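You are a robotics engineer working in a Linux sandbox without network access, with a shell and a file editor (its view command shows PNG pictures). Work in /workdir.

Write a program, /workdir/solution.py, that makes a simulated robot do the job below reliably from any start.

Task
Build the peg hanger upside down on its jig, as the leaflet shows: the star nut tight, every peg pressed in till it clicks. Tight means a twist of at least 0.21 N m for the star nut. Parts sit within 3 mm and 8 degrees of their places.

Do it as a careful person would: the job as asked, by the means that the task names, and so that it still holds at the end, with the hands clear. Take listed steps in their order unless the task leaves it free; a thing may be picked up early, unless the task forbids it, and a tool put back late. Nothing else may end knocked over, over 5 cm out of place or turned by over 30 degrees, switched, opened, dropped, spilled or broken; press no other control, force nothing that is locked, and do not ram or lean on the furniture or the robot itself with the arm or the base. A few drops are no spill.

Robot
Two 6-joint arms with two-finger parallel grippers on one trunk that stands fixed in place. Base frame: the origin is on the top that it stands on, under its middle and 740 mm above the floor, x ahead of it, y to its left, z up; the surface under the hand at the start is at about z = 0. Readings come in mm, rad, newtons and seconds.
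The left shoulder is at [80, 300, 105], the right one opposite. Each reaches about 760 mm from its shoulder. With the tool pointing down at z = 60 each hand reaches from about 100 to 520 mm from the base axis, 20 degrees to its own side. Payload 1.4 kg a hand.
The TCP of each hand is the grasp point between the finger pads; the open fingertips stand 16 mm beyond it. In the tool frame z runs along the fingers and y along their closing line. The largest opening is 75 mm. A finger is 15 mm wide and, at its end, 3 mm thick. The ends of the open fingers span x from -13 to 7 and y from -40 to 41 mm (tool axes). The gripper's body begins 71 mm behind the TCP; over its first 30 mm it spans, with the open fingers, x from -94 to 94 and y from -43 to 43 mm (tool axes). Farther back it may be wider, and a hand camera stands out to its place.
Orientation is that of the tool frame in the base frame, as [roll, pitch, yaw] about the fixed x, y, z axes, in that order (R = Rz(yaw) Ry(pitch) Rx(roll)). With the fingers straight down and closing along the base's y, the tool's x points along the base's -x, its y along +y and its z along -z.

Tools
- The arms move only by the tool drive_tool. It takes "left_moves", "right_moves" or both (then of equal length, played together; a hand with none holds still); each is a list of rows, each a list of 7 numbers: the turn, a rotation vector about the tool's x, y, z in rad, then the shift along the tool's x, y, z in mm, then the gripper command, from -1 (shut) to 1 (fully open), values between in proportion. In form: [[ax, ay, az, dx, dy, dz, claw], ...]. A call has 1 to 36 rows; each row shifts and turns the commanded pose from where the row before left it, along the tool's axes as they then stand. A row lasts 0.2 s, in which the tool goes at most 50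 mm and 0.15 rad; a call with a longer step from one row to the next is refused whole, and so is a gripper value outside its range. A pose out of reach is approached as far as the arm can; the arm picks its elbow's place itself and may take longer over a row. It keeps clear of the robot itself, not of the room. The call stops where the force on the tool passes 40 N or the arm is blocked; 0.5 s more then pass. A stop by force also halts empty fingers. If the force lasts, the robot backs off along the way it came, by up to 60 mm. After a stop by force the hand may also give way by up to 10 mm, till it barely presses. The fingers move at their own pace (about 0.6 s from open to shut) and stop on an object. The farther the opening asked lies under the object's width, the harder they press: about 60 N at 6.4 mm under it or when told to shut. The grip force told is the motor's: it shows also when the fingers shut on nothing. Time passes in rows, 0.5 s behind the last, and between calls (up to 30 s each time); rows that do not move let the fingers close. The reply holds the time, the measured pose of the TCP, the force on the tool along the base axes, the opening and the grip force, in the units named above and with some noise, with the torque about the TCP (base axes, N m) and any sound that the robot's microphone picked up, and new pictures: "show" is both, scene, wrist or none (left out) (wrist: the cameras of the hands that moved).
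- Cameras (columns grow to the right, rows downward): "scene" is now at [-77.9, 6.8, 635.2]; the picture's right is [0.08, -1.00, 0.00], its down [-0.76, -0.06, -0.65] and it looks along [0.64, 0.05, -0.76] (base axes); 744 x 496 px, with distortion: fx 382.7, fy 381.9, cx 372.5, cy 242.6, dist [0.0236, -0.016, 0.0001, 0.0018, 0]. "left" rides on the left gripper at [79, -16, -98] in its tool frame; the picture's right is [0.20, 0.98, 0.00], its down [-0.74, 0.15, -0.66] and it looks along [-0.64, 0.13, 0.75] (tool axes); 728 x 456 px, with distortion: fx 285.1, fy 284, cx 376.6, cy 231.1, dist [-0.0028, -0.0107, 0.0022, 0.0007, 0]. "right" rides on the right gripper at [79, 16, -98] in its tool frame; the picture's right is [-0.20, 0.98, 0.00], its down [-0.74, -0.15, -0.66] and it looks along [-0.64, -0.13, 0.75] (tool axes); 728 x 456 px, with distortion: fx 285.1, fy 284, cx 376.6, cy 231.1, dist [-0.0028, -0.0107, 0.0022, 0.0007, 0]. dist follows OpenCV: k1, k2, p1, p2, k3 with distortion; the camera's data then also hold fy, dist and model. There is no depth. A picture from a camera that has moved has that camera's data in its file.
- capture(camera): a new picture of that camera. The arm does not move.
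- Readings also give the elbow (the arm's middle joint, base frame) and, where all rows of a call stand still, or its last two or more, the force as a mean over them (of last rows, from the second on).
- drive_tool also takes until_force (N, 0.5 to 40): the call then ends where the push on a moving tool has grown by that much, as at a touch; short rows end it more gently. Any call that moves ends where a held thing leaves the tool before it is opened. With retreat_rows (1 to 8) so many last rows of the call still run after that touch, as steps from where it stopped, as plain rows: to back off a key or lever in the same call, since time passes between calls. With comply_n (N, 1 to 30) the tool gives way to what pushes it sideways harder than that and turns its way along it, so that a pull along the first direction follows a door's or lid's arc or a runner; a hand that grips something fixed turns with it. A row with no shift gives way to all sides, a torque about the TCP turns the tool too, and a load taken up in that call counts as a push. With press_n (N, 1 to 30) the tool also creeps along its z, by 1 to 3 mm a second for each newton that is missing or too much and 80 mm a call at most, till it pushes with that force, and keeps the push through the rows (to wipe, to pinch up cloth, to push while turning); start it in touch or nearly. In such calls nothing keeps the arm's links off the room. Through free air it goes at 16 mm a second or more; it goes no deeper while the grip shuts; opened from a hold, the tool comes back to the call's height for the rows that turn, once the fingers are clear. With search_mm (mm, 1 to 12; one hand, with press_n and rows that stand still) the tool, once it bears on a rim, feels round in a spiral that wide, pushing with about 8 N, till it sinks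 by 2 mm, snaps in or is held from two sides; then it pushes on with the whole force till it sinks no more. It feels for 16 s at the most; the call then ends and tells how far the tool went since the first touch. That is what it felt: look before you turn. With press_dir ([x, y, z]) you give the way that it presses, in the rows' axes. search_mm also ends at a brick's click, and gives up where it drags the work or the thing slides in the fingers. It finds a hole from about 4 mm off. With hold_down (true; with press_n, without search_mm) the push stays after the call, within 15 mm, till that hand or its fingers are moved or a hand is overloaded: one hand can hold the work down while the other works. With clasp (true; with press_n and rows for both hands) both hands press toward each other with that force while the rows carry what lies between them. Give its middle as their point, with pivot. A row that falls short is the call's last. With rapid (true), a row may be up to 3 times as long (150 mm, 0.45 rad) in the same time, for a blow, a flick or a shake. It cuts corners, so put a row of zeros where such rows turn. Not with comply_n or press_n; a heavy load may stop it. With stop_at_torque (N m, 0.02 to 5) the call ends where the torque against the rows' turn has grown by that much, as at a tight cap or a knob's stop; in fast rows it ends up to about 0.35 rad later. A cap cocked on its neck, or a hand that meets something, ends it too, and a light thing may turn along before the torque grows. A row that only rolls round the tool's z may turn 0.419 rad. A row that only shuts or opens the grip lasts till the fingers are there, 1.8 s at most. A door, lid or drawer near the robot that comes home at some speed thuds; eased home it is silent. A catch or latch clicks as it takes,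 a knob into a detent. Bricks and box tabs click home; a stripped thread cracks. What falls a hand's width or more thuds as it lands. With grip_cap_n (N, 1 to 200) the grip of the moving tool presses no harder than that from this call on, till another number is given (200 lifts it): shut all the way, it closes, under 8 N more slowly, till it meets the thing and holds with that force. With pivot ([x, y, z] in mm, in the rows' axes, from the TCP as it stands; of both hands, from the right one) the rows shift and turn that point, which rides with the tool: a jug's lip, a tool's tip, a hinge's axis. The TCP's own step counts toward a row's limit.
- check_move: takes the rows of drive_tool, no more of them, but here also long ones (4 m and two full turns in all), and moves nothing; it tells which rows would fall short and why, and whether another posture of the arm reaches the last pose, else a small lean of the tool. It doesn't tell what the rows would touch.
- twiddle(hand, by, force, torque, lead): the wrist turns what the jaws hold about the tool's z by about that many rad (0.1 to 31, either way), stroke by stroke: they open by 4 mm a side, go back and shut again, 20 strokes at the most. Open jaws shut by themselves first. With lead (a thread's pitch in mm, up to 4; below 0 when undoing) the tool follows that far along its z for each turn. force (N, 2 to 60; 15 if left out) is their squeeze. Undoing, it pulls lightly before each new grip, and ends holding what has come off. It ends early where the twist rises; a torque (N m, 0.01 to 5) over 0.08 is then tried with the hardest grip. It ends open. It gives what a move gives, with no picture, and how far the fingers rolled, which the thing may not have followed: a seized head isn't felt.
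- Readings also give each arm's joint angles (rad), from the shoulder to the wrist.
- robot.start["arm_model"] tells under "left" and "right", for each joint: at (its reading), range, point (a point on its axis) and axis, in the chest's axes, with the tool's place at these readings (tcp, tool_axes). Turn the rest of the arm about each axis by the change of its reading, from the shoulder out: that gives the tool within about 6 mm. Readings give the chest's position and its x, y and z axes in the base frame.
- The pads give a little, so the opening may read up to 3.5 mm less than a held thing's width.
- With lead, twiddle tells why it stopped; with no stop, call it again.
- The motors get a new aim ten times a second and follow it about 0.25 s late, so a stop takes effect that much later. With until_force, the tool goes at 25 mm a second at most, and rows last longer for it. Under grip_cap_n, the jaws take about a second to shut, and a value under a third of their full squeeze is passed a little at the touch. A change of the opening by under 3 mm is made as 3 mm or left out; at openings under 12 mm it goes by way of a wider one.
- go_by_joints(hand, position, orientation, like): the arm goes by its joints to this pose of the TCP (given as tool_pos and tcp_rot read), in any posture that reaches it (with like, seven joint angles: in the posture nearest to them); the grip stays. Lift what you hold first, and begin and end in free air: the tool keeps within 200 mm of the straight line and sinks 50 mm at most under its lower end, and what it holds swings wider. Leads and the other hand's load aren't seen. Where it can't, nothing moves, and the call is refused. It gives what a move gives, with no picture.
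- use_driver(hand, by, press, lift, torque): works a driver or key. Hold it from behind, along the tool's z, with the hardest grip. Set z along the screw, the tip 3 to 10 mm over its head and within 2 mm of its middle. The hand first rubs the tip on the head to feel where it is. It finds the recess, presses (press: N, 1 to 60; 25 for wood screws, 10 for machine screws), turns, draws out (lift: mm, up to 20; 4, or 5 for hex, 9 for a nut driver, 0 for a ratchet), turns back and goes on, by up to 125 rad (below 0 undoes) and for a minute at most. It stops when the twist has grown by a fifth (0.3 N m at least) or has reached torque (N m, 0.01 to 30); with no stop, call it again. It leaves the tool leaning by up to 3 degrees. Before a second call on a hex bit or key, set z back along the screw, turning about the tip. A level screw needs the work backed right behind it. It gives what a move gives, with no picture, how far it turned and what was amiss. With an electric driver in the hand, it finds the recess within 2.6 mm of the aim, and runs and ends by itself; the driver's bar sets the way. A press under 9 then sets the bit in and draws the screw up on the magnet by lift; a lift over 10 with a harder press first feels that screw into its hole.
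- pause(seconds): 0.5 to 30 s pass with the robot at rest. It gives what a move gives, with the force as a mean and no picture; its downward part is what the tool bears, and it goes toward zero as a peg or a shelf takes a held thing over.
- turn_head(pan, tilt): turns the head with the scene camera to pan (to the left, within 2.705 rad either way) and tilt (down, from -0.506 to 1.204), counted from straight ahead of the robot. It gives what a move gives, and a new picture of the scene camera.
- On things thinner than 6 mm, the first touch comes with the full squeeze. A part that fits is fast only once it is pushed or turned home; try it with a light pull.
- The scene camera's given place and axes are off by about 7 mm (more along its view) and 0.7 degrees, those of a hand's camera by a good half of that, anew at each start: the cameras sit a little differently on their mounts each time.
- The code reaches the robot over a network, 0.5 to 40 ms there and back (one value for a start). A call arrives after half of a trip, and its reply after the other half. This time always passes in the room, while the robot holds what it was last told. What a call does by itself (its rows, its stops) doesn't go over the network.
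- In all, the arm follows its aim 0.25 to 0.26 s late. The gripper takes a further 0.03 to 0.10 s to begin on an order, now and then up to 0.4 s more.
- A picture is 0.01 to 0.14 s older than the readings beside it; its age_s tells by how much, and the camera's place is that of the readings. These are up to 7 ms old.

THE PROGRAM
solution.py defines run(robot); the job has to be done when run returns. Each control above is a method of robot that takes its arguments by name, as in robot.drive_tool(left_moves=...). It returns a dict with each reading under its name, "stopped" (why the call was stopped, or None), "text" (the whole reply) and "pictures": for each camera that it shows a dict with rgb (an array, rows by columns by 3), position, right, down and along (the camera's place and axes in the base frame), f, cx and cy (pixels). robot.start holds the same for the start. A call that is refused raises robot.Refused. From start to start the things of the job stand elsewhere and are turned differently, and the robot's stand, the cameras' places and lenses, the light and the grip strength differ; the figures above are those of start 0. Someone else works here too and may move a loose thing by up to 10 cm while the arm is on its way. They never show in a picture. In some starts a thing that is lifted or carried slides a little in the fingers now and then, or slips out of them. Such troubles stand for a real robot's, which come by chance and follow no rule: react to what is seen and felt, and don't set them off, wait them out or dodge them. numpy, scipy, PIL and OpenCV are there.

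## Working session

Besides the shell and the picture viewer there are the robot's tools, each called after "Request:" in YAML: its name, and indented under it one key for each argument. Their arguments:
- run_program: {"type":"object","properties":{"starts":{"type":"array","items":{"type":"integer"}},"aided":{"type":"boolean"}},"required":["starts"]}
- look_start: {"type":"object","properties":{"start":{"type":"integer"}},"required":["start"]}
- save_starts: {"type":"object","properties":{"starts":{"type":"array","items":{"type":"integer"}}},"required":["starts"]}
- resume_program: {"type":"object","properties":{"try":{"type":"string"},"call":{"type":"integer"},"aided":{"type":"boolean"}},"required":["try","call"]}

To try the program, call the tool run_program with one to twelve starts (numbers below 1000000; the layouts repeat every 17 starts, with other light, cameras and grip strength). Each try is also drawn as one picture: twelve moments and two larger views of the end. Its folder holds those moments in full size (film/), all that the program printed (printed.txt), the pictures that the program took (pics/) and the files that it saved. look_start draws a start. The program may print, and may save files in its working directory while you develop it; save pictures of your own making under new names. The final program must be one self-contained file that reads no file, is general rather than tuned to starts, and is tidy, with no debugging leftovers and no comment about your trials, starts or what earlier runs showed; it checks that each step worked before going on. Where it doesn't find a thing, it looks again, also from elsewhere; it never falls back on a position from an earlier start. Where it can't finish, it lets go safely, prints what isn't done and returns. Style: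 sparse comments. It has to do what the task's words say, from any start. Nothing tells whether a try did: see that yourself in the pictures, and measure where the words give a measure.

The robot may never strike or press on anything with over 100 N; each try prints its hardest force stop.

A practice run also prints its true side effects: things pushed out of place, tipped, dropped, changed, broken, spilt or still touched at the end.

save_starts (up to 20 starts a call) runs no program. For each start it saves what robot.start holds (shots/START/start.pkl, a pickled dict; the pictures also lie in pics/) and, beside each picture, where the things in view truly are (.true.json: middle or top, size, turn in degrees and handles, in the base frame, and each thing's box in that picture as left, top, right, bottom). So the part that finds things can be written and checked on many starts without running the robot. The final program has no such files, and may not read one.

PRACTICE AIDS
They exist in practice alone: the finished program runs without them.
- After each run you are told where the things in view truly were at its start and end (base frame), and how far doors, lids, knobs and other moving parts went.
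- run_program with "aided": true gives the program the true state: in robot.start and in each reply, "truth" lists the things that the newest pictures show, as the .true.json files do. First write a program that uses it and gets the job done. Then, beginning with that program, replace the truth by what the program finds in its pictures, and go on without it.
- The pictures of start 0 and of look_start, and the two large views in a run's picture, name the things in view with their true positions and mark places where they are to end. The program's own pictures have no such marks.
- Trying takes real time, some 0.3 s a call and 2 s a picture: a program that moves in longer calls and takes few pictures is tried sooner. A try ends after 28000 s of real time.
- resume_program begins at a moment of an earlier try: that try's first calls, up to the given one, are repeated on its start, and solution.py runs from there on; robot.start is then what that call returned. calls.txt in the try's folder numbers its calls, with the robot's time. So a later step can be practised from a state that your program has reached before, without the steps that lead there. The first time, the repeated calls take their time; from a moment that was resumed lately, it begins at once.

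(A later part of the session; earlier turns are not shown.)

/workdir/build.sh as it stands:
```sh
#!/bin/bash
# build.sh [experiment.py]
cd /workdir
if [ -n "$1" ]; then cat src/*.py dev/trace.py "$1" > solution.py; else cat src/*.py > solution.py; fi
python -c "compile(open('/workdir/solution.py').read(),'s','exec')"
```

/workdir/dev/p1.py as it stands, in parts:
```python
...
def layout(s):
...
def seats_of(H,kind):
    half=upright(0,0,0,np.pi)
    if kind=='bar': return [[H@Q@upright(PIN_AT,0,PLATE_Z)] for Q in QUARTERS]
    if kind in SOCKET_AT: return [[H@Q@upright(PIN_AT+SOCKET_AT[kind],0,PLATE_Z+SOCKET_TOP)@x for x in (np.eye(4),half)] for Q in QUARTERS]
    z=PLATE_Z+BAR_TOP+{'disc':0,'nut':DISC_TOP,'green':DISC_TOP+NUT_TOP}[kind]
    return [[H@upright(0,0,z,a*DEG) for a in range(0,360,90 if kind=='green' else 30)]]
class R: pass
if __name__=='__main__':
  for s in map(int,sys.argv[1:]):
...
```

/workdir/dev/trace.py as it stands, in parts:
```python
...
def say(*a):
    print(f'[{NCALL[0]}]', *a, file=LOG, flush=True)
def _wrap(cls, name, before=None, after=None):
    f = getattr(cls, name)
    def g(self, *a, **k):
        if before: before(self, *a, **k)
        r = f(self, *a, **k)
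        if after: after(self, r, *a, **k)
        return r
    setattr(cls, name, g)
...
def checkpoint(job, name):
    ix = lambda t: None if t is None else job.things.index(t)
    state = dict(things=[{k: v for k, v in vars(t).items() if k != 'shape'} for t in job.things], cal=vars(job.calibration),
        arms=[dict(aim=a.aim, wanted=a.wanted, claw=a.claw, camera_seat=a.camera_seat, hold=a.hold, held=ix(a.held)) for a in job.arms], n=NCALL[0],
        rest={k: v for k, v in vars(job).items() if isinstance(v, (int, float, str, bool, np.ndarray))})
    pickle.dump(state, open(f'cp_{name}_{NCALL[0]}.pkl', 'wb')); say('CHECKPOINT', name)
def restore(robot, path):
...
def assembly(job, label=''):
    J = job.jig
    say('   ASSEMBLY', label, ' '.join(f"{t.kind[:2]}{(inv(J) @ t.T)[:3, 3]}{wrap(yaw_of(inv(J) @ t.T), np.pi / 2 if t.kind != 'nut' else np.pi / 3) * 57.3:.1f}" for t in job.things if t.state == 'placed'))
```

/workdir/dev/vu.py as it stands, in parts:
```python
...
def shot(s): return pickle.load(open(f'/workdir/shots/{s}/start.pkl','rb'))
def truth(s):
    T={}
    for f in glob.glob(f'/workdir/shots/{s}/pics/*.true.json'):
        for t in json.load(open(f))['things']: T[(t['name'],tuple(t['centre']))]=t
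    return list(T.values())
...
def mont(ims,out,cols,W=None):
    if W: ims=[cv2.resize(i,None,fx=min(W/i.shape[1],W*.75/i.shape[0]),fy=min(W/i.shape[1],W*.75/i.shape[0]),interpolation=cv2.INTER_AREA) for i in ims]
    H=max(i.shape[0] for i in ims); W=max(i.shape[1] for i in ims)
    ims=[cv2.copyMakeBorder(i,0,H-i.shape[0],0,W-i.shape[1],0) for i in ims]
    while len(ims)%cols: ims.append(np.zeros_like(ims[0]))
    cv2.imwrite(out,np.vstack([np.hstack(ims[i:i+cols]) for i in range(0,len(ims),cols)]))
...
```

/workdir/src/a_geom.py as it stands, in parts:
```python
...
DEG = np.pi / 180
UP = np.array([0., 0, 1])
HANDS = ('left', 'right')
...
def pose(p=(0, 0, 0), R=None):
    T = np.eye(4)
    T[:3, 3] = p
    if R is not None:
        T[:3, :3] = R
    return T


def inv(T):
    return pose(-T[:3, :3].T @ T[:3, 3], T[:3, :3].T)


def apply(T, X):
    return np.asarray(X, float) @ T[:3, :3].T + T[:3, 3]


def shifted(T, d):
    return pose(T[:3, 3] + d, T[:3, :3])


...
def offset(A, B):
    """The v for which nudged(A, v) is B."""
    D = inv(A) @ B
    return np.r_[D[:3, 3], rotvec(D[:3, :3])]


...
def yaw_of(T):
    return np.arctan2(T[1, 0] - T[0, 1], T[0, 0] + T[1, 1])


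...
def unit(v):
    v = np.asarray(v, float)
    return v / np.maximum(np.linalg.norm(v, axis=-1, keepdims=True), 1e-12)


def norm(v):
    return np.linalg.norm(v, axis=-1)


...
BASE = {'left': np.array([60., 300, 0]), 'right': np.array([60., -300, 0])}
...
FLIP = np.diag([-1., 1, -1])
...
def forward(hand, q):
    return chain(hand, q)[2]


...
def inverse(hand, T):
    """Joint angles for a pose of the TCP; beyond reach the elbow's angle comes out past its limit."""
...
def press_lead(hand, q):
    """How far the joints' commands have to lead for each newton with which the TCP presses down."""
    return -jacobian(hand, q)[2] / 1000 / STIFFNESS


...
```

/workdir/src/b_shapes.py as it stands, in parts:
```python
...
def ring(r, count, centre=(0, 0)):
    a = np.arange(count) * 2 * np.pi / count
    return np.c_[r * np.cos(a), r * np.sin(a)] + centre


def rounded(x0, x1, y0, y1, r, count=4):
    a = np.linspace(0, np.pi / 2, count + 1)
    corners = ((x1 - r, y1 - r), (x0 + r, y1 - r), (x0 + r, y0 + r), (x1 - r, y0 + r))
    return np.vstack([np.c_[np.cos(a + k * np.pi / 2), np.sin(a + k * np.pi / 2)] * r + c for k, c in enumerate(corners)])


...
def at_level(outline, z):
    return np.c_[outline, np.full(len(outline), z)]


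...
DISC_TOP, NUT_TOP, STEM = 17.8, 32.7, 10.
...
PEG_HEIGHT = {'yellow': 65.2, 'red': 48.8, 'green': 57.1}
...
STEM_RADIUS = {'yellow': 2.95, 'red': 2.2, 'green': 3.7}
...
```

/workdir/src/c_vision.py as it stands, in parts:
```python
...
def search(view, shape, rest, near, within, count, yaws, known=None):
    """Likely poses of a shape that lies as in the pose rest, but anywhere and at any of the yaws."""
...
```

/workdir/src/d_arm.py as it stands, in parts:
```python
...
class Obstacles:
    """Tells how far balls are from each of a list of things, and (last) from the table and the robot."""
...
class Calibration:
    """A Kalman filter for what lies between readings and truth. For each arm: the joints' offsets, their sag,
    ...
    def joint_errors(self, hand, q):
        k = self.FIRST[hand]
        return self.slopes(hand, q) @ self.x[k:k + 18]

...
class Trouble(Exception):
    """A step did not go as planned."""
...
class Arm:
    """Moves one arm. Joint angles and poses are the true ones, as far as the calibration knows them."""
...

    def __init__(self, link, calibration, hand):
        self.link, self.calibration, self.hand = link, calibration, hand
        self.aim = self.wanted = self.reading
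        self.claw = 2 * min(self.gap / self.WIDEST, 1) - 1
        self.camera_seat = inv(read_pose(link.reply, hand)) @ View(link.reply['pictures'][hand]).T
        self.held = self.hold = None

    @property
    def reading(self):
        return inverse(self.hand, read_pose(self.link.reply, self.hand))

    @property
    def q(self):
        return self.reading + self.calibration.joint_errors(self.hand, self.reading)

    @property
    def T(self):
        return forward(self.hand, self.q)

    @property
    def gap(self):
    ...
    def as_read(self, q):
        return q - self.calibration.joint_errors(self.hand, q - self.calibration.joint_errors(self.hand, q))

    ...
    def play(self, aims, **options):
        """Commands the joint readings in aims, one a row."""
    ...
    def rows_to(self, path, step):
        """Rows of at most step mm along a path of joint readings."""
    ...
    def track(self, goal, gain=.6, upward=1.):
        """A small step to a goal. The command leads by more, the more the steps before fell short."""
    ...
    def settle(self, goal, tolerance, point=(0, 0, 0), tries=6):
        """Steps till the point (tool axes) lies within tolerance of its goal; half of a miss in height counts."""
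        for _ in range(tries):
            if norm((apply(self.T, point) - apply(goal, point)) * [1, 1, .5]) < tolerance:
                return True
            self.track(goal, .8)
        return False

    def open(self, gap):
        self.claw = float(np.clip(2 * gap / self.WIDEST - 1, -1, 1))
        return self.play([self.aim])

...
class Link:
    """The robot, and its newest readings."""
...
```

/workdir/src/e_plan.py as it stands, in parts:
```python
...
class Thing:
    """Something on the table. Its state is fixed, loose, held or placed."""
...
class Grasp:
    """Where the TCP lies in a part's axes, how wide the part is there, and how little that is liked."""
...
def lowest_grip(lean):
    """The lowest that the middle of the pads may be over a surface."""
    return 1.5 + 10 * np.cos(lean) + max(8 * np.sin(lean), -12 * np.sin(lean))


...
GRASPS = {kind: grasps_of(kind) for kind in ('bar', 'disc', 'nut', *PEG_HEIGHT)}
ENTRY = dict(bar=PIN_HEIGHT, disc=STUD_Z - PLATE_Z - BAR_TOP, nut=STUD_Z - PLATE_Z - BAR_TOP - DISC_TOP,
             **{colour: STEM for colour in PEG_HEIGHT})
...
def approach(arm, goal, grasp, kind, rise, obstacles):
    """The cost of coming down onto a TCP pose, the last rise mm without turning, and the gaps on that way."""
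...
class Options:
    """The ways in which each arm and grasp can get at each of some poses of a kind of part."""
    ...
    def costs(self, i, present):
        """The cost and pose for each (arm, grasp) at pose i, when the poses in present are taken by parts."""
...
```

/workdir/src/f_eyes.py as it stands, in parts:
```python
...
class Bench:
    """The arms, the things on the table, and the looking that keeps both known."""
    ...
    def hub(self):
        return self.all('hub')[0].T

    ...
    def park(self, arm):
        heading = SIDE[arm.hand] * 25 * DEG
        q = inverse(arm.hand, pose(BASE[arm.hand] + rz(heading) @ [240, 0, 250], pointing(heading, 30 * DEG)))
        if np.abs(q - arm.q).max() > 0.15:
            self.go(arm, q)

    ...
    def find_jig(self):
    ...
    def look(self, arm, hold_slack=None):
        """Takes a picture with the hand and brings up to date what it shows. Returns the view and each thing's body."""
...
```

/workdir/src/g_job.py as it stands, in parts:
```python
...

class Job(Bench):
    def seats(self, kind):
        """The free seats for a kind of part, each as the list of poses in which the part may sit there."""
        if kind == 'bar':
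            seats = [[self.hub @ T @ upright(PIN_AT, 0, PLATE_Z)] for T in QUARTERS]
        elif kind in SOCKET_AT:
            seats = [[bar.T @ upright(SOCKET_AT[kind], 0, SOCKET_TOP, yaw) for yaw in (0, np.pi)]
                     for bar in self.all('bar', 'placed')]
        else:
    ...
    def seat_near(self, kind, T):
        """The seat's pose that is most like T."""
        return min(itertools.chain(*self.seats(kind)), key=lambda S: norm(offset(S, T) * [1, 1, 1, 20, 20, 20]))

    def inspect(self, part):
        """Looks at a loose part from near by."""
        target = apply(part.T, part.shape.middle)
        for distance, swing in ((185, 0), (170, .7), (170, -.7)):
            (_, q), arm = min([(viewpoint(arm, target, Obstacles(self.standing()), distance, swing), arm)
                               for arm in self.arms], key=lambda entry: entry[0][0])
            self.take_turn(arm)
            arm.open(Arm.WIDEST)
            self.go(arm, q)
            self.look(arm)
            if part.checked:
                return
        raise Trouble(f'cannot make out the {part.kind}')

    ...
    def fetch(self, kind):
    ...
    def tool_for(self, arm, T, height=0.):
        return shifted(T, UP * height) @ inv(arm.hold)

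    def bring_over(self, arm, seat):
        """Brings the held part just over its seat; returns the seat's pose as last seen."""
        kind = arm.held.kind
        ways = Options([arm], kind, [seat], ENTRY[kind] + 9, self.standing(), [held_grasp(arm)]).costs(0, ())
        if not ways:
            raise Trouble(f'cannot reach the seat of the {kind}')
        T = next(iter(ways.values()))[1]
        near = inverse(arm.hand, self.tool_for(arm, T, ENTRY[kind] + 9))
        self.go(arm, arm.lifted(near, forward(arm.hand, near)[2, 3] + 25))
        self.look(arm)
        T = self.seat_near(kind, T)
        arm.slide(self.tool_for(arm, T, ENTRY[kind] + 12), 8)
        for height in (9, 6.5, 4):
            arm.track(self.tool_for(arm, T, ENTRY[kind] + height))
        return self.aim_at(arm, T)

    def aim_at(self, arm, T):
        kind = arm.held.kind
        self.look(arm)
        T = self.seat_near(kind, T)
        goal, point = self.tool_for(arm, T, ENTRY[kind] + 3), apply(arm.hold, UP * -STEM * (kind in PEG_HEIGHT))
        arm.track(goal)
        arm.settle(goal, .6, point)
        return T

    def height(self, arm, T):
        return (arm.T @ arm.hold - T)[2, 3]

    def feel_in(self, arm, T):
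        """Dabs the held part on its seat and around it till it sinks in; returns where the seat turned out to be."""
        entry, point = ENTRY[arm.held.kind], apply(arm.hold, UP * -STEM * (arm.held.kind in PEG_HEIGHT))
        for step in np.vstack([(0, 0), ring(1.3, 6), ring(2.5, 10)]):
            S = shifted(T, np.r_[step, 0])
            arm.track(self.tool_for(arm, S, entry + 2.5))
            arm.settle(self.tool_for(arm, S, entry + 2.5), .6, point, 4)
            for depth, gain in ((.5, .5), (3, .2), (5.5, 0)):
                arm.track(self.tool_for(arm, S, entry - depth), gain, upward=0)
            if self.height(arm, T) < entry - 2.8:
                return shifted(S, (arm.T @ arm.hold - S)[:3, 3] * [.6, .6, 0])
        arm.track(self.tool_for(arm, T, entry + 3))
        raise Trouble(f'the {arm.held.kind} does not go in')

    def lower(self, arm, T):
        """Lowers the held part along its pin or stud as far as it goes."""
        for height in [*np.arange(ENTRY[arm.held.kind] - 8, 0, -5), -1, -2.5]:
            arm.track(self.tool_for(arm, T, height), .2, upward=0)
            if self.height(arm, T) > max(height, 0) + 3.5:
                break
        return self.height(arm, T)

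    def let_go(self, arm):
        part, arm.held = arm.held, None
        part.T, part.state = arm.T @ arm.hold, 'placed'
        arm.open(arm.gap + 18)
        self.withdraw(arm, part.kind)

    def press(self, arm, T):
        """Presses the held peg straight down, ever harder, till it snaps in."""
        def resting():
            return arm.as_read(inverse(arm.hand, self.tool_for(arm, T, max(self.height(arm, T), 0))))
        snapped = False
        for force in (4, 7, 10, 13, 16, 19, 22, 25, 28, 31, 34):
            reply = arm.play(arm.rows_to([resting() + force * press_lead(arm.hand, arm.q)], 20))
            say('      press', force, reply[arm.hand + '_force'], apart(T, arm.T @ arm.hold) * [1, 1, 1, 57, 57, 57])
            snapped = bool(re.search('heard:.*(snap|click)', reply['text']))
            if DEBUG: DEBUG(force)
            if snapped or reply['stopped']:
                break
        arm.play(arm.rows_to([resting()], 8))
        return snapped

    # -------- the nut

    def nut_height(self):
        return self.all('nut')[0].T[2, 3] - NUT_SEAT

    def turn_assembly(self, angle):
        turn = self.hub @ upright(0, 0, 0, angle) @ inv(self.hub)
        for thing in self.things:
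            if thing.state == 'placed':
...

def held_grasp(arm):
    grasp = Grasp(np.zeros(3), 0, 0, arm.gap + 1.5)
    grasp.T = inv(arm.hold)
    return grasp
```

```bash
cd /workdir && cat > dev/p2.py <<'EOF'
exec(open('/workdir/dev/p1.py').read().split("if __name__")[0])
s=int(sys.argv[1])
r=R(); r.start=shot(s); link=Link(r); cal=Calibration(); cal.x[[3,27]]=-2.3*DEG
arms=[Arm(link,cal,h) for h in HANDS]; H,things=layout(s)
for t in things: print(t.kind,t.T[:3,3].round(),round(yaw_of(t.T)/DEG))
def brief(c):
    d={}
    for (arm,g),(cost,T) in c.items(): d.setdefault((arm.hand[0],round(yaw_of(pose(R=g.T[:3,:3]@FLIP))/DEG)),set()).add(round(g.lean/DEG))
    return {k:(min(v),max(v)) for k,v in d.items()}
for kind in ('bar','disc','nut','yellow','red','green'):
    seats=seats_of(H,kind); parts=[t for t in things if t.kind==kind]; others=[t for t in things if t not in parts]
    if kind in sys.argv[2:]:
        picks=Options(arms,kind,[[p.T] for p in parts],STEM+4 if kind in PEG_HEIGHT else 6,others); places=Options(arms,kind,seats,ENTRY[kind]+9,others)
        for i,p in enumerate(parts): print(kind,'pick',p.T[:2,3].round(),brief(picks.costs(i,())))
        for j,p in enumerate(seats): print(kind,'seat',p[0][:2,3].round(),brief(places.costs(j,())))
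    for p,S in zip(parts,seats): p.T=S[0]; p.state='placed'
EOF
python dev/p2.py 16 bar disc yellow red green | cut -c1-330; python dev/p2.py 3 bar | cut -c1-300 | tail -8;  python dev/p2.py 15 bar | cut -c1-300 | tail -8
```

```text
hub [397. 163.   0.] 0
jig [397. 163.   0.] 0
leaflet [511. -72.   0.] -42
bar [458. 358.   0.] -68
bar [521. 460.   0.] -70
bar [665. 393.   0.] 140
bar [634. 493.   0.] -32
disc [739. 201.   0.] -132
yellow [186.  49.  15.] -115
red [208.  96.  15.] -115
yellow [255.  74.  15.] -115
red [164.   2.  15.] -115
yellow [302.  52.  15.] -115
red [233.  27.  15.] -115
yellow [258. -42.  15.] -115
red [280.   5.  15.] -115
nut [ 379. -105.    0.] -131
green [211. -20.  15.] -115
bar pick [458. 358.] {('l', 0): (45, 45), ('l', 180): (-20, -10)}
bar pick [521. 460.] {('l', 0): (0, 45), ('l', 180): (-20, 10)}
bar pick [665. 393.] {('l', 180): (35, 45)}
bar pick [634. 493.] {}
bar seat [424. 163.] {('l', 0): (10, 45)}
bar seat [397. 190.] {('l', 0): (-20, 15), ('l', 180): (-10, 50)}
bar seat [370. 163.] {('l', 180): (0, 50), ('r', 180): (45, 50)}
bar seat [397. 136.] {('l', 0): (10, 45), ('l', 180): (-20, -10), ('r', 180): (25, 50)}
disc pick [739. 201.] {}
disc seat [397. 163.] {('l', 0): (10, 50), ('l', 30): (10, 50), ('l', 60): (10, 50), ('l', 90): (10, 50), ('l', 120): (10, 50), ('l', 150): (10, 50), ('l', 180): (10, 50), ('l', -150): (10, 50), ('l', -120): (10, 50), ('l', -90): (10, 50), ('l', -60): (10, 50), ('l', -30): (10, 50), ('r', 0): (45, 50), ('r', 30): (45, 50), ('r',
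yellow pick [186.  49.] {('l', 0): (0, 15), ('l', 90): (0, 50), ('r', 90): (0, 40), ('r', 180): (0, 50), ('r', -90): (0, 50)}
yellow pick [255.  74.] {('l', 0): (0, 20), ('l', 90): (30, 50), ('r', 90): (30, 45), ('r', 180): (25, 50), ('r', -90): (0, 5)}
yellow pick [302.  52.] {}
yellow pick [258. -42.] {('l', 0): (0, 25), ('l', 90): (0, 50), ('r', 90): (0, 50), ('r', 180): (0, 50), ('r', -90): (0, 30)}
yellow seat [487. 163.] {('l', 0): (20, 50), ('l', 180): (20, 50)}
yellow seat [397. 253.] {('l', 90): (10, 50), ('l', -90): (10, 50)}
yellow seat [307. 163.] {('l', 0): (5, 50), ('l', 90): (5, 50), ('l', 180): (5, 50), ('l', -90): (5, 50), ('r', 90): (35, 50), ('r', -90): (35, 50)}
yellow seat [397.  73.] {('l', 0): (20, 50), ('l', 90): (15, 50), ('l', 180): (20, 50), ('l', -90): (15, 50), ('r', 0): (35, 50), ('r', 90): (35, 50), ('r', 180): (35, 50), ('r', -90): (35, 50)}
red pick [208.  96.] {('l', 0): (0, 25), ('l', 90): (0, 50), ('r', 90): (10, 35), ('r', 180): (15, 50), ('r', -90): (0, 20)}
red pick [164.   2.] {('l', 0): (0, 40), ('l', 90): (0, 10), ('r', 90): (0, 35), ('r', 180): (0, 50), ('r', -90): (0, 50)}
red pick [233.  27.] {('l', 0): (0, 15), ('l', 90): (0, 50), ('r', 90): (0, 50), ('r', 180): (5, 50), ('r', -90): (0, 35)}
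red pick [280.   5.] {('l', 0): (0, 20), ('l', 90): (0, 50), ('l', 180): (0, 5), ('r', 90): (10, 50), ('r', 180): (0, 50), ('r', -90): (0, 20)}
red seat [547. 163.] {('l', 0): (30, 35), ('l', 180): (30, 35)}
red seat [397. 313.] {('l', 90): (5, 50), ('l', -90): (5, 50)}
red seat [247. 163.] {('l', 0): (0, 50), ('l', 90): (5, 50), ('l', 180): (0, 50), ('l', -90): (5, 50), ('r', 90): (25, 50), ('r', -90): (25, 50)}
red seat [397.  13.] {('l', 0): (20, 35), ('l', 90): (20, 50), ('l', 180): (20, 35), ('l', -90): (20, 50), ('r', 0): (25, 50), ('r', 90): (25, 50), ('r', 180): (25, 50), ('r', -90): (25, 50)}
green pick [211. -20.] {('l', 0): (0, 25), ('l', 90): (0, 50), ('r', 90): (0, 50), ('r', 180): (0, 50), ('r', -90): (0, 40)}
green seat [397. 163.] {('l', 0): (20, 50), ('l', 90): (20, 50), ('l', 180): (20, 50), ('l', -90): (20, 50)}
bar pick [ 257. -111.] {}
bar pick [272.  25.] {('l', 0): (-10, 45), ('r', 0): (-10, 45)}
bar pick [396.  77.] {('l', 180): (-20, 45), ('r', 180): (0, 45), ('r', 0): (-20, -10)}
bar pick [246. 180.] {('l', 0): (-20, 45), ('r', 0): (25, 45), ('r', 180): (-20, -10)}
bar seat [ 335. -222.] {('r', 0): (0, 45)}
bar seat [ 297. -222.] {('l', 180): (25, 50), ('r', 0): (-20, 15), ('r', 180): (-20, 50)}
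bar seat [ 297. -260.] {('r', 180): (0, 50), ('r', 0): (-20, -10)}
bar seat [ 335. -260.] {('r', 0): (0, 45)}
bar pick [478. 234.] {('l', 0): (0, 45)}
bar pick [329. 310.] {}
bar pick [681. 238.] {('l', 180): (30, 45)}
bar pick [515. 280.] {('l', 0): (5, 45)}
bar seat [359.  92.] {('l', 0): (10, 45), ('r', 0): (35, 45)}
bar seat [332. 119.] {('l', 0): (-20, 10), ('l', 180): (-10, 50), ('r', 0): (30, 45)}
bar seat [305.  92.] {('l', 180): (0, 50), ('l', 0): (-20, -10), ('r', 0): (-20, -10), ('r', 180): (20, 50)}
bar seat [332.  65.] {('l', 0): (5, 45), ('r', 180): (10, 50)}
```

View /workdir/shots/16/pics/000_scene.png

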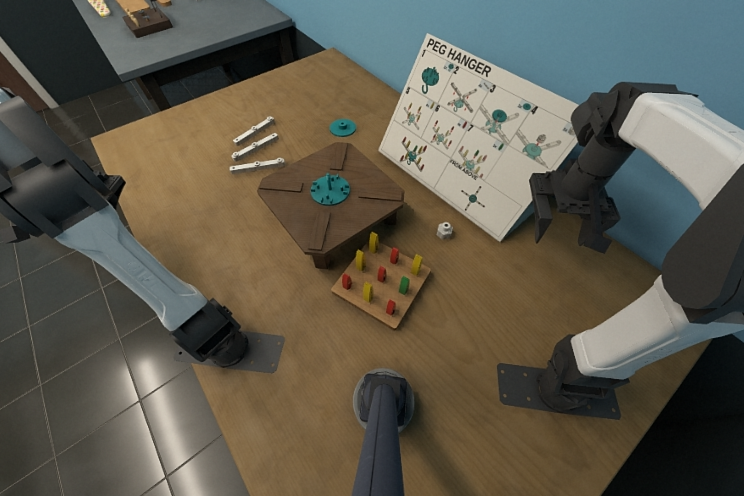

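```bash
cd /workdir && cat > dev/p3.py <<'EOF'
exec(open('/workdir/dev/p1.py').read().split("if __name__")[0])
def setup(s):
    r=R(); r.start=shot(s); link=Link(r); cal=Calibration(); cal.x[[3,27]]=-2.3*DEG
    return [Arm(link,cal,h) for h in HANDS],*layout(s)
def plot(s,size=420):
    arms,H,things=setup(s); im=np.full((size,size,3),255,np.uint8); sc=size/1300
    P=lambda X:np.c_[size/2-X[:,1]*sc,size-(X[:,0]+150)*sc].astype(np.int32)
    for t in things:
        for T,(a,b,c,r) in t.shape.blocks:
            cv2.polylines(im,[P(apply(t.T@T,at_level(rounded(-a,a,-b,b,min(r,a,b)),c)))],True,dict(yellow=(0,180,220),red=(0,0,255),green=(0,160,0),disc=(160,160,0)).get(t.kind,(0,0,0)))
        if t.kind=='bar': cv2.circle(im,tuple(map(int,P(t.T[None,:3,3])[0])),3,(255,0,0),-1)
    for b in BASE.values():
        for r in (58,600): cv2.circle(im,tuple(map(int,P(b[None])[0])),int(r*sc),(180,180,180))
    cv2.putText(im,str(s),(5,20),0,.7,(0,0,0),2); return im
if __name__=='__main__':
  mont([plot(s,330) for s in range(17)],'/tmp/o.png',6)
  for s,kind,at in ((3,'bar',(257,-111)),(15,'bar',(329,310)),(16,'bar',(634,493)),(16,'yellow',(302,52))):
    arms,H,things=setup(s); p=min([t for t in things if t.kind==kind],key=lambda t:norm(t.T[:2,3]-at))
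    others=[t for t in things if t.kind!=kind and (kind=='bar' or t.kind not in ('bar','disc','nut'))]; ob=Obstacles(others); res=[]
    G=GRASPS[kind] if kind!='bar' else [Grasp((x,0,lowest_grip(l)),h,l,16) for x in (0,15,36,48,80,100,125) for h in (0,np.pi) for l in np.arange(-40,51,5)*DEG]
    for arm in arms:
        for g in G:
            w=approach(arm,p.T@g.T,g,kind,6 if kind=='bar' else 14,ob)
            if w: res.append((round(w[1].min(),1),(others+[Thing('hub',H)])[w[1].argmin()].kind,arm.hand[0],g.T[:3,3].round().tolist(),round(yaw_of(pose(R=g.T[:3,:3]@FLIP))/DEG),round(g.lean/DEG)))
    print(s,kind,yaw_of(p.T)/DEG); [print('   ',r) for r in sorted(res,reverse=True)[:9]]
EOF
python dev/p3.py
```

```text
3 bar 2.0
    (np.float64(-31.9), 'jig', 'r', [125.0, 0.0, 20.0], 0, -10)
    (np.float64(-32.0), 'jig', 'r', [125.0, 0.0, 19.0], 0, -5)
    (np.float64(-32.2), 'jig', 'r', [124.0, 0.0, 18.0], 0, 0)
    (np.float64(-32.3), 'jig', 'r', [123.0, 0.0, 18.0], 0, 5)
    (np.float64(-32.4), 'jig', 'r', [123.0, 0.0, 18.0], 0, 10)
    (np.float64(-32.6), 'jig', 'r', [122.0, 0.0, 19.0], 0, 15)
    (np.float64(-32.7), 'jig', 'r', [122.0, 0.0, 19.0], 0, 20)
    (np.float64(-32.7), 'jig', 'l', [122.0, 0.0, 19.0], 0, 20)
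    (np.float64(-32.8), 'jig', 'r', [122.0, 0.0, 19.0], 0, 25)
15 bar -39.0
    (np.float64(7.1), 'hub', 'l', [-3.0, 0.0, 22.0], 180, -40)
    (np.float64(6.8), 'hub', 'l', [10.0, 0.0, 18.0], 0, 45)
    (np.float64(6.8), 'hub', 'l', [-5.0, 0.0, 18.0], 0, 45)
    (np.float64(6.8), 'hub', 'l', [-5.0, 0.0, 18.0], 0, 40)
    (np.float64(6.7), 'hub', 'l', [-4.0, 0.0, 19.0], 0, 35)
    (np.float64(5.3), 'jig', 'l', [10.0, 0.0, 18.0], 0, 40)
    (np.float64(3.6), 'jig', 'l', [-4.0, 0.0, 19.0], 0, 30)
    (np.float64(1.4), 'jig', 'l', [11.0, 0.0, 19.0], 0, 35)
    (np.float64(-1.6), 'jig', 'l', [-3.0, 0.0, 19.0], 0, 25)
16 bar -32.0
    (np.float64(-3.1), 'hub', 'l', [10.0, 0.0, 17.0], 0, 50)
    (np.float64(-3.1), 'hub', 'l', [-5.0, 0.0, 17.0], 0, 50)
16 yellow -115.0
    (np.float64(0.6), 'jig', 'l', [-1.0, 0.0, 43.0], 0, 0)
    (np.float64(-0.6), 'jig', 'l', [-1.0, 0.0, 32.0], 0, 0)
    (np.float64(-1.1), 'jig', 'r', [5.0, -0.0, 40.0], 180, 50)
    (np.float64(-1.9), 'jig', 'r', [5.0, -0.0, 29.0], 180, 50)
    (np.float64(-2.0), 'jig', 'r', [5.0, -0.0, 40.0], 180, 45)
    (np.float64(-2.0), 'jig', 'l', [-2.0, 0.0, 42.0], 0, 5)
    (np.float64(-3.0), 'jig', 'r', [5.0, -0.0, 30.0], 180, 45)
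    (np.float64(-4.2), 'jig', 'l', [-2.0, 0.0, 32.0], 0, 5)
    (np.float64(-4.5), 'jig', 'l', [-2.0, 0.0, 42.0], 0, 10)
```

View /tmp/o.png

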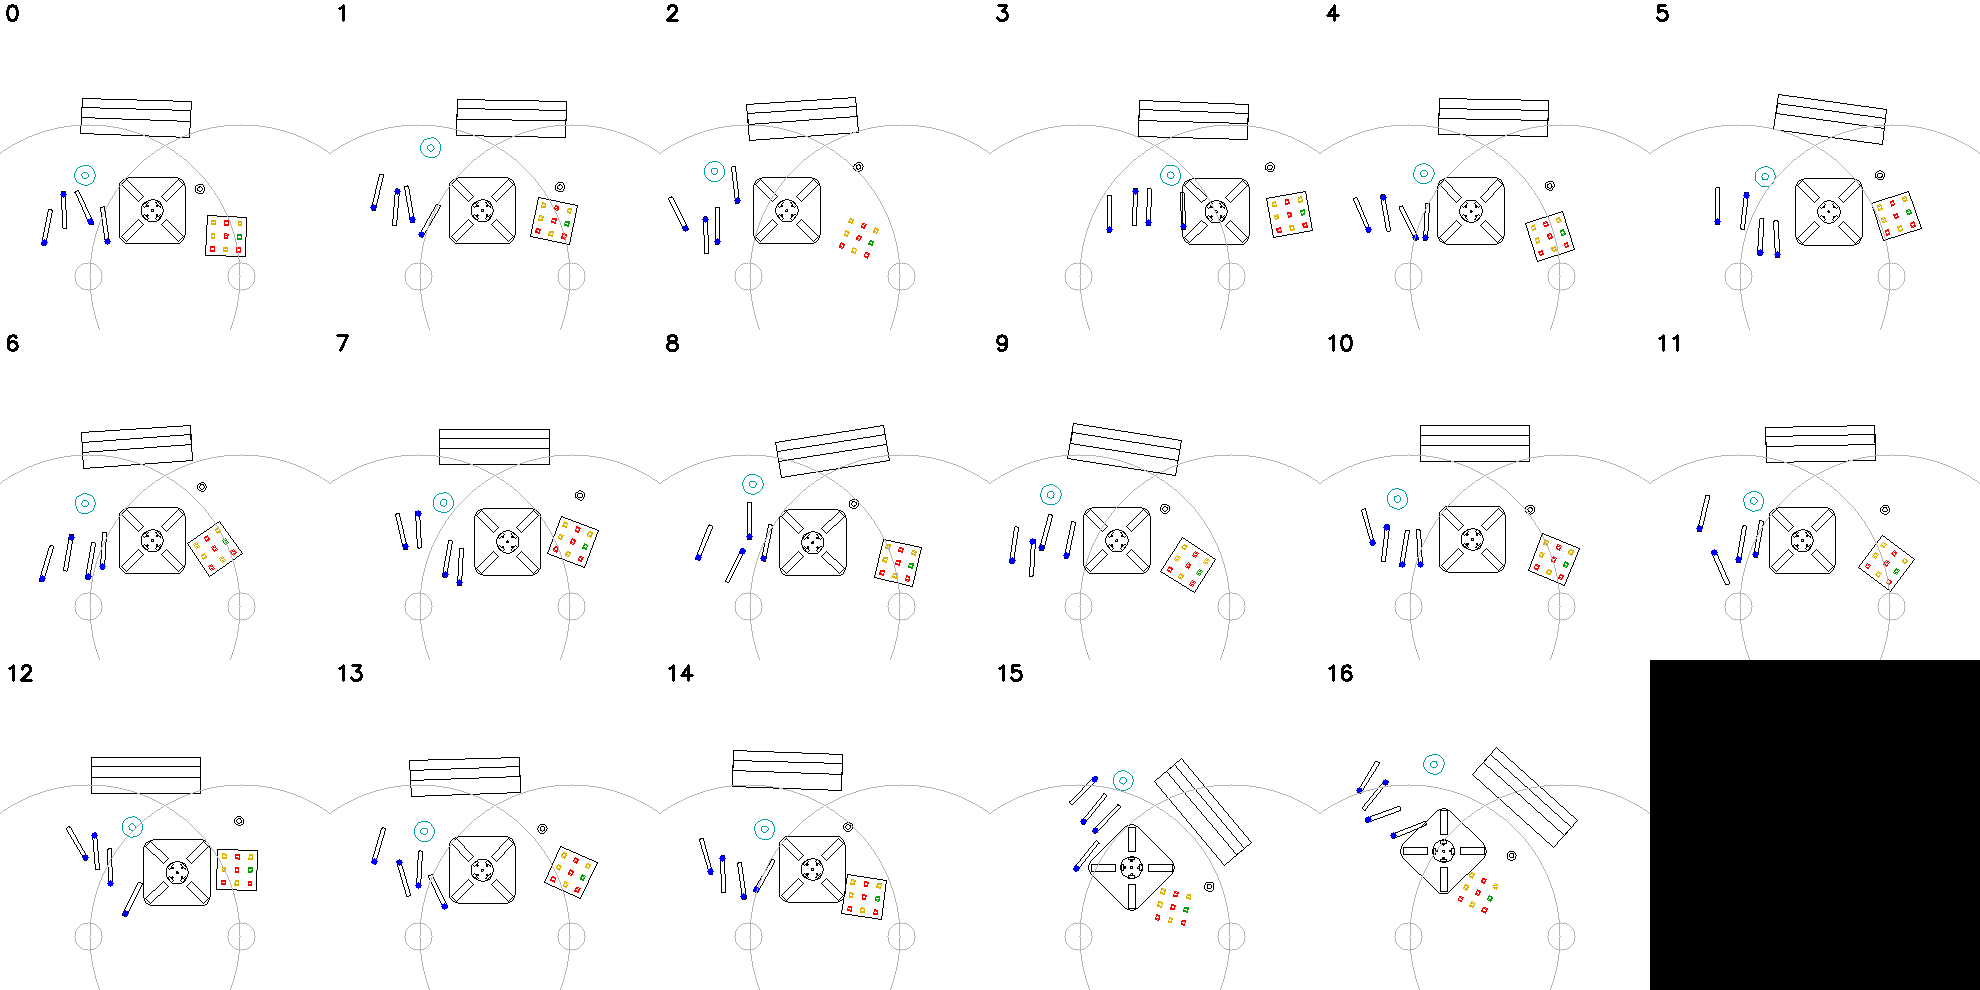

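```bash
cd /workdir && cat > /tmp/a.py <<'EOF'
exec(open('/workdir/dev/p3.py').read().split("if __name__")[0])
for s in range(17):
    r=R(); r.start=shot(s); b=Bench(r)
    class L:
        pass
    b.scene_views=lambda: iter(())
    try:
        b.find_jig(); print(s,b.hub[:2,3].round(),round(yaw_of(b.hub)/DEG),HUBS[s],[t['centre'] for t in truth(s) if 'hub' in t['name'] or 'jig' in t['name']])
    except Trouble as e: print(s,e)
mont([shot(s)['pictures']['scene']['rgb'][...,::-1] for s in (3,15)],'/tmp/o.png',2)
EOF
python /tmp/a.py
```

```text
Traceback (most recent call last):
  File "/tmp/a.py", line 1, in <module>
    exec(open('/workdir/dev/p3.py').read().split("if __name__")[0])
    ~~~~^^^^^^^^^^^^^^^^^^^^^^^^^^^^^^^^^^^^^^^^^^^^^^^^^^^^^^^^^^^
  File "<string>", line 1
    exec(open('/workdir/dev/p1.py').read().split("
                                                 ^
SyntaxError: unterminated string literal (detected at line 1)
```

View /tmp/o.png

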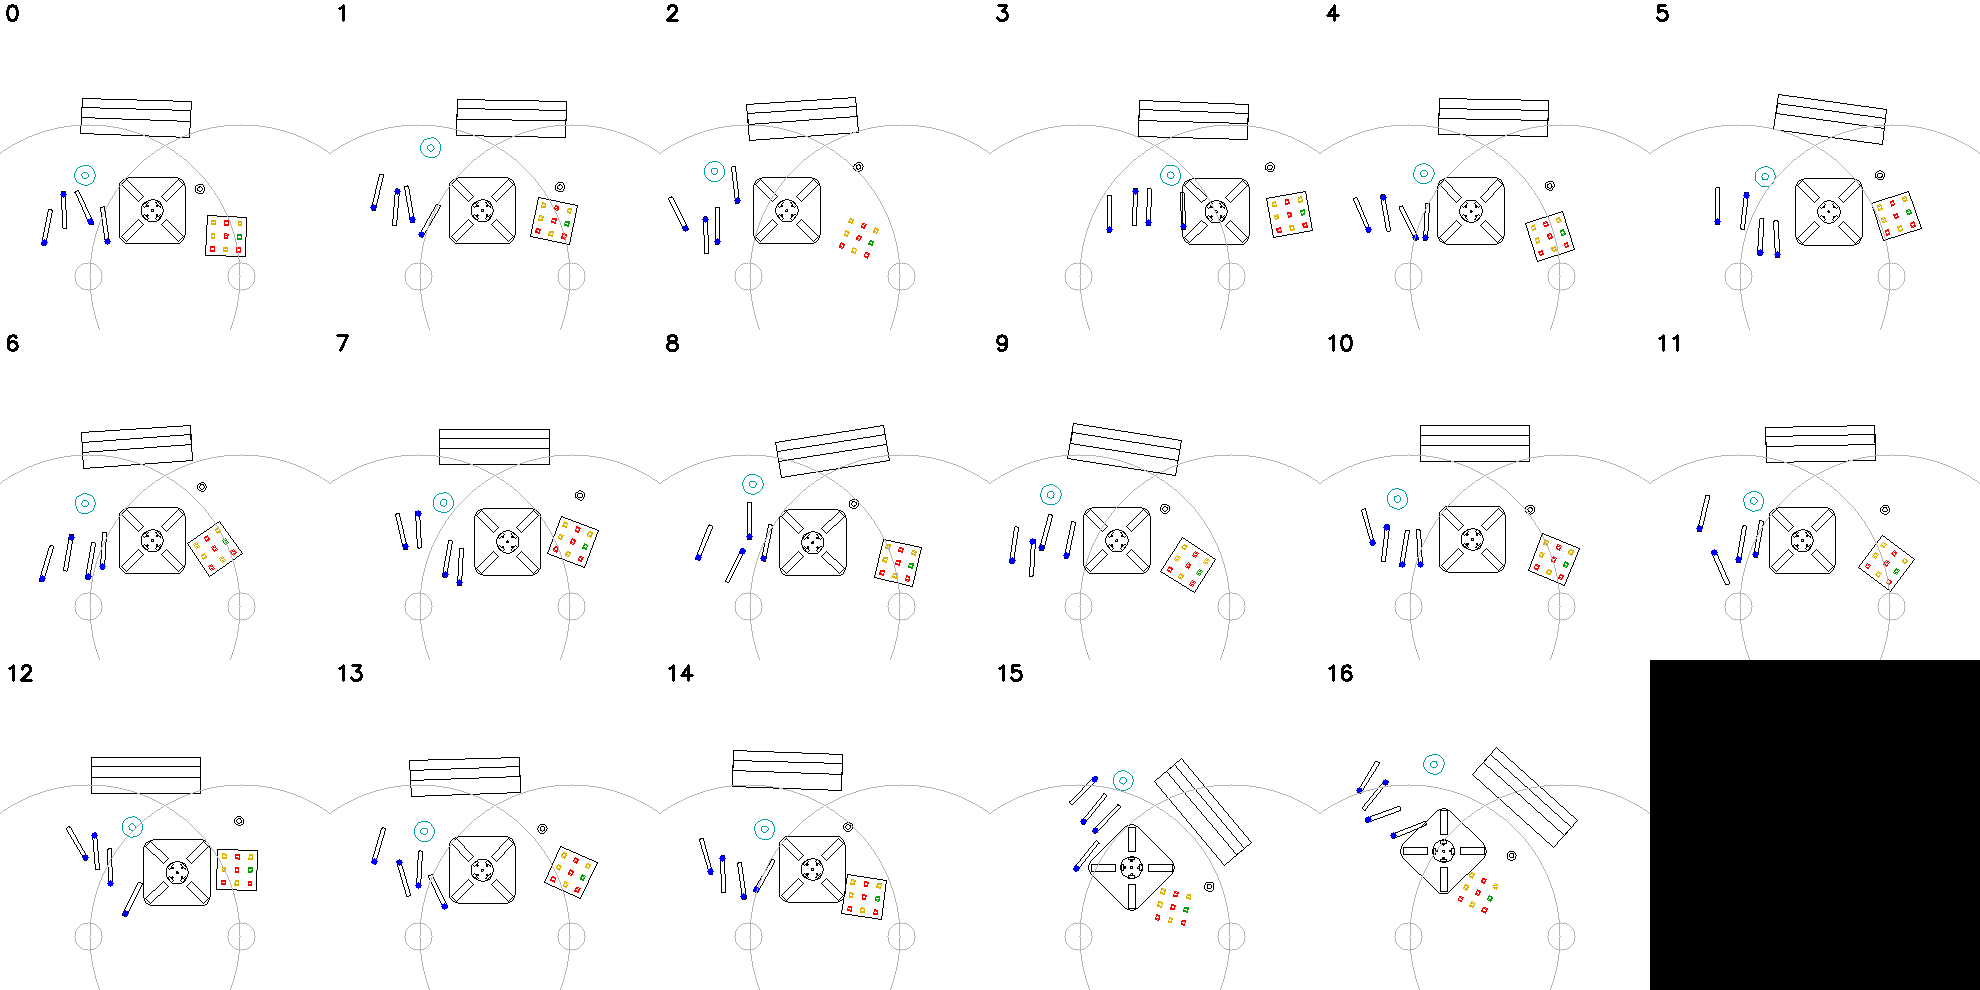

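```bash
cd /workdir && python - <<'EOF'
a=open('dev/p1.py').read(); b=open('dev/p3.py').read()
lib=a[:a.index("if __name__")]+b[b.index("def setup"):b.rindex("if __name__")]
open('dev/lay.py','w').write(lib)
open('dev/p1.py','w').write("exec(open('/workdir/dev/lay.py').read())\n"+a[a.index("if __name__"):])
EOF
sed -i "1s/.*/exec(open('\/workdir\/dev\/lay.py').read())/" /tmp/a.py dev/p2.py; python /tmp/a.py
```

```text
0 [322.  53.] 44 (320, 50, 45) []
1 [320.  53.] 46 (320, 50, 45) []
2 [327. 140.] 45 (320, 150, 45) [[320.0, 150.0, 72.0]]
3 [ 316. -240.] 46 (316, -241, 45) []
4 [319.  63.] 45 (318, 55, 45) []
5 [320. -59.] 44 (315, -55, 45) []
6 [322.  51.] 45 (320, 50, 45) []
7 [317. -50.] 45 (315, -50, 45) []
8 [310.  44.] 44 (312, 48, 45) []
9 [324. 150.] 44 (320, 150, 45) []
10 [331.  50.] 45 (325, 50, 45) []
11 [321.  48.] 45 (320, 50, 45) []
12 [311. -46.] 45 (312, -48, 45) []
13 [326.  49.] 45 (322, 50, 45) []
14 [330.  50.] 44 (325, 50, 45) []
15 [321.  92.] 0 (332, 92, 0) [[332.0, 92.0, 72.0]]
16 [401. 165.] 0 (397, 163, 0) []
```

View /tmp/o.png

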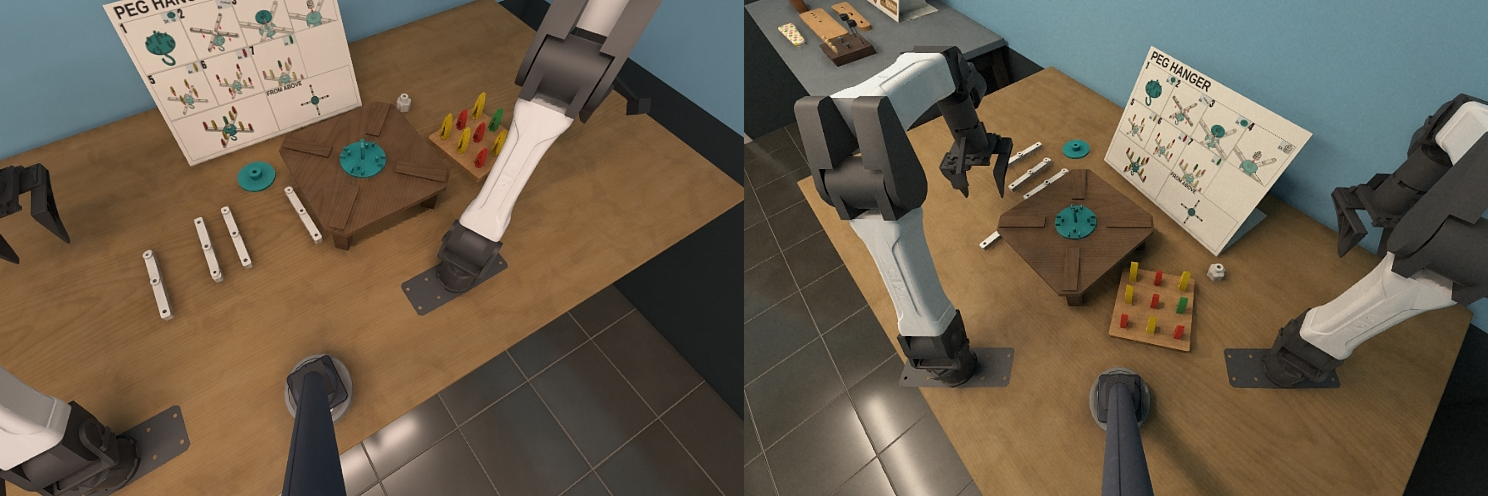

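```bash
cd /workdir && cp -r src /tmp/src_before_021 && python - <<'EOF'
import re
s=open('src/g_job.py').read()
a=s.index("    def feel_in(self, arm, T):"); b=s.index("    def lower(self, arm, T):")
s=s[:a]+'''    def hover(self, arm, T, tolerance=.6):
        """Holds the part just over the mouth of its seat."""
        goal = self.tool_for(arm, T, ENTRY[arm.held.kind] + 2.5)
        if self.height(arm, T) < ENTRY[arm.held.kind] + 1:
            arm.track(shifted(arm.T, UP * (goal - arm.T)[2, 3]), 0)
        arm.track(goal)
        arm.settle(goal, tolerance, tip_of(arm), 4)

    def dab(self, arm, T):
        """Sets the part lightly on the mouth of its seat; returns the seat as the part then tells it."""
        for depth, gain in ((.5, .5), (3, .2), (5.5, 0)):
            arm.track(self.tool_for(arm, T, ENTRY[arm.held.kind] - depth), gain, upward=0)
        return shifted(T, (arm.T @ arm.hold - T)[:3, 3] * [.6, .6, 0])

    def feel_in(self, arm, T):
        """Dabs the held part on its seat and around it till it sinks in."""
        for step in np.vstack([(0, 0), ring(1.3, 6), ring(2.5, 10)]):
            self.hover(arm, shifted(T, np.r_[step, 0]))
            found = self.dab(arm, shifted(T, np.r_[step, 0]))
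            if self.height(arm, T) < ENTRY[arm.held.kind] - 2.8:
                return found
        raise Trouble(f'the {arm.held.kind} does not go in')

'''+s[b:]
a=s.index("    def press(self, arm, T):"); b=s.index("    # -------- the nut")
s=s[:a]+'''    # -------- the pegs

    def touch_rim(self, arm, T):
        """Sets the peg's stem on the rim beside its socket, which tells how far from the camera the peg is."""
        sight = (T - arm.T @ arm.mount)[:3, 3]
        beside = shifted(T, unit(np.cross(sight, UP)) * (STEM_RADIUS[arm.held.kind] + 1.8))
        arm.track(self.tool_for(arm, beside, STEM + 2.5))
        self.dab(arm, beside)
        self.look(arm)
        T, tip = self.seat_near(arm.held.kind, T), apply(arm.T, tip_of(arm))
        sight = unit(tip - (arm.T @ arm.mount)[:3, 3])
        arm.hold = inv(arm.T) @ shifted(arm.T @ arm.hold, sight * np.clip((T[2, 3] - tip[2]) / sight[2], -4, 4))
        return T

    def find_mouth(self, arm, T):
        """Dabs the peg on its socket and around it till the stem lies lower than on the rim."""
        T = self.touch_rim(arm, T)
        on_rim = arm.reading
        for step in np.vstack([(0, 0), (0, 0), ring(1.2, 5)]):
            self.hover(arm, shifted(T, np.r_[step, 0]), 1.5)
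            self.look(arm, STEADY)
            T = self.seat_near(arm.held.kind, T)
            arm.settle(self.tool_for(arm, shifted(T, np.r_[step, 0]), STEM + 2.5), .45, tip_of(arm), 4)
            found = self.dab(arm, shifted(T, np.r_[step, 0]))
            if (apply(arm.pose_at(on_rim), tip_of(arm)) - apply(arm.T, tip_of(arm)))[2] > .6:
                return found
        raise Trouble(f'the {arm.held.kind} peg does not find its socket')

    def press(self, arm, T):
        """Presses the held peg straight down, ever harder, till it snaps in."""
        def resting():
            return arm.as_read(inverse(arm.hand, self.tool_for(arm, T, max(self.height(arm, T), 0))))
        snapped = False
        for force in range(5, 36, 3):
            reply = arm.play(arm.rows_to([resting() + force * press_lead(arm.hand, arm.q)], 20))
            snapped = bool(re.search('heard:.*(snap|click)', reply['text']))
            if snapped or reply['stopped']:
                break
        arm.play(arm.rows_to([resting()], 8))
        return snapped

'''+s[b:]
s=s.replace('''        goal, point = self.tool_for(arm, T, ENTRY[kind] + 3), apply(arm.hold, UP * -STEM * (kind in PEG_HEIGHT))
        arm.track(goal)
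        arm.settle(goal, .6, point)
        return T
''','XXX').replace('''        return self.aim_at(arm, T)

    def aim_at(self, arm, T):
        kind = arm.held.kind
        self.look(arm)
        T = self.seat_near(kind, T)
XXX''','''        self.look(arm)
        return self.seat_near(kind, T)
''')
s=s.replace('''def held_grasp(arm):''','''def tip_of(arm):
    """The point of the held part that enters its seat, in the tool's axes."""
    return apply(arm.hold, UP * -STEM * (arm.held.kind in PEG_HEIGHT))


def held_grasp(arm):''')
s=s.replace('''class Job(Bench):''','''STEADY = [.03] * 3 + [.001] * 3


class Job(Bench):''')
open('src/g_job.py','w').write(s)
s=open('src/d_arm.py').read()
s=s.replace('''    @property
    def gap(self):''','''    def pose_at(self, reading):
        return forward(self.hand, reading + self.calibration.joint_errors(self.hand, reading))

    @property
    def gap(self):''')
s=s.replace('''        return forward(self.hand, self.q)

''','''        return self.pose_at(self.reading)

''',1)
open('src/d_arm.py','w').write(s)
EOF
cat >> dev/trace.py <<'EOF'

def _tipoff(job, arm, T): return apply(arm.T, tip_of(arm)) - (T[:3, 3] + UP * (ENTRY[arm.held.kind] if arm.held.kind not in PEG_HEIGHT else 0))
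_wrap(Job, 'dab', after=lambda s, r, arm, T: say('   dab off', _tipoff(s, arm, T).round(2).tolist(), 'F', np.array(s.link.reply[arm.hand + '_force'])))
_wrap(Job, 'touch_rim', after=lambda s, r, arm, T: say('   rim off', _tipoff(s, arm, r).round(2).tolist()))
_wrap(Job, 'press', after=lambda s, r, arm, T: say('   PRESS', r, 'height', round(s.height(arm, T), 1)))
EOF
cat > dev/e9.py <<'EOF'
def experiment(robot):
    job = restore(robot, '018_start0/cp_held_607.pkl'); arm = job.arms[1]
    seat = min(job.seats('yellow'), key=lambda s: norm(s[0][:2, 3] - [259, 115]))
    for n, kind in enumerate(['yellow'] * 4 + ['red'] * 4 + ['green']):
        if n: arm, grasp, seat = job.fetch(kind)
        part = arm.held
        T = job.bring_over(arm, seat)
        for attempt in range(3):
            try:
                S = job.find_mouth(arm, T)
            except Trouble:
                job.hover(arm, T, 2); continue
            if job.press(arm, S): break
            job.hover(arm, T, 2); job.look(arm)
        job.let_go(arm); job.look(arm); assembly(job)
        say('placed', offset(T, part.T) * [1, 1, 1, 57, 57, 57])
    for arm in job.arms: job.park(arm)
    checkpoint(job, 'done')
EOF
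./build.sh dev/e9.py
```

```text
(no output)
```

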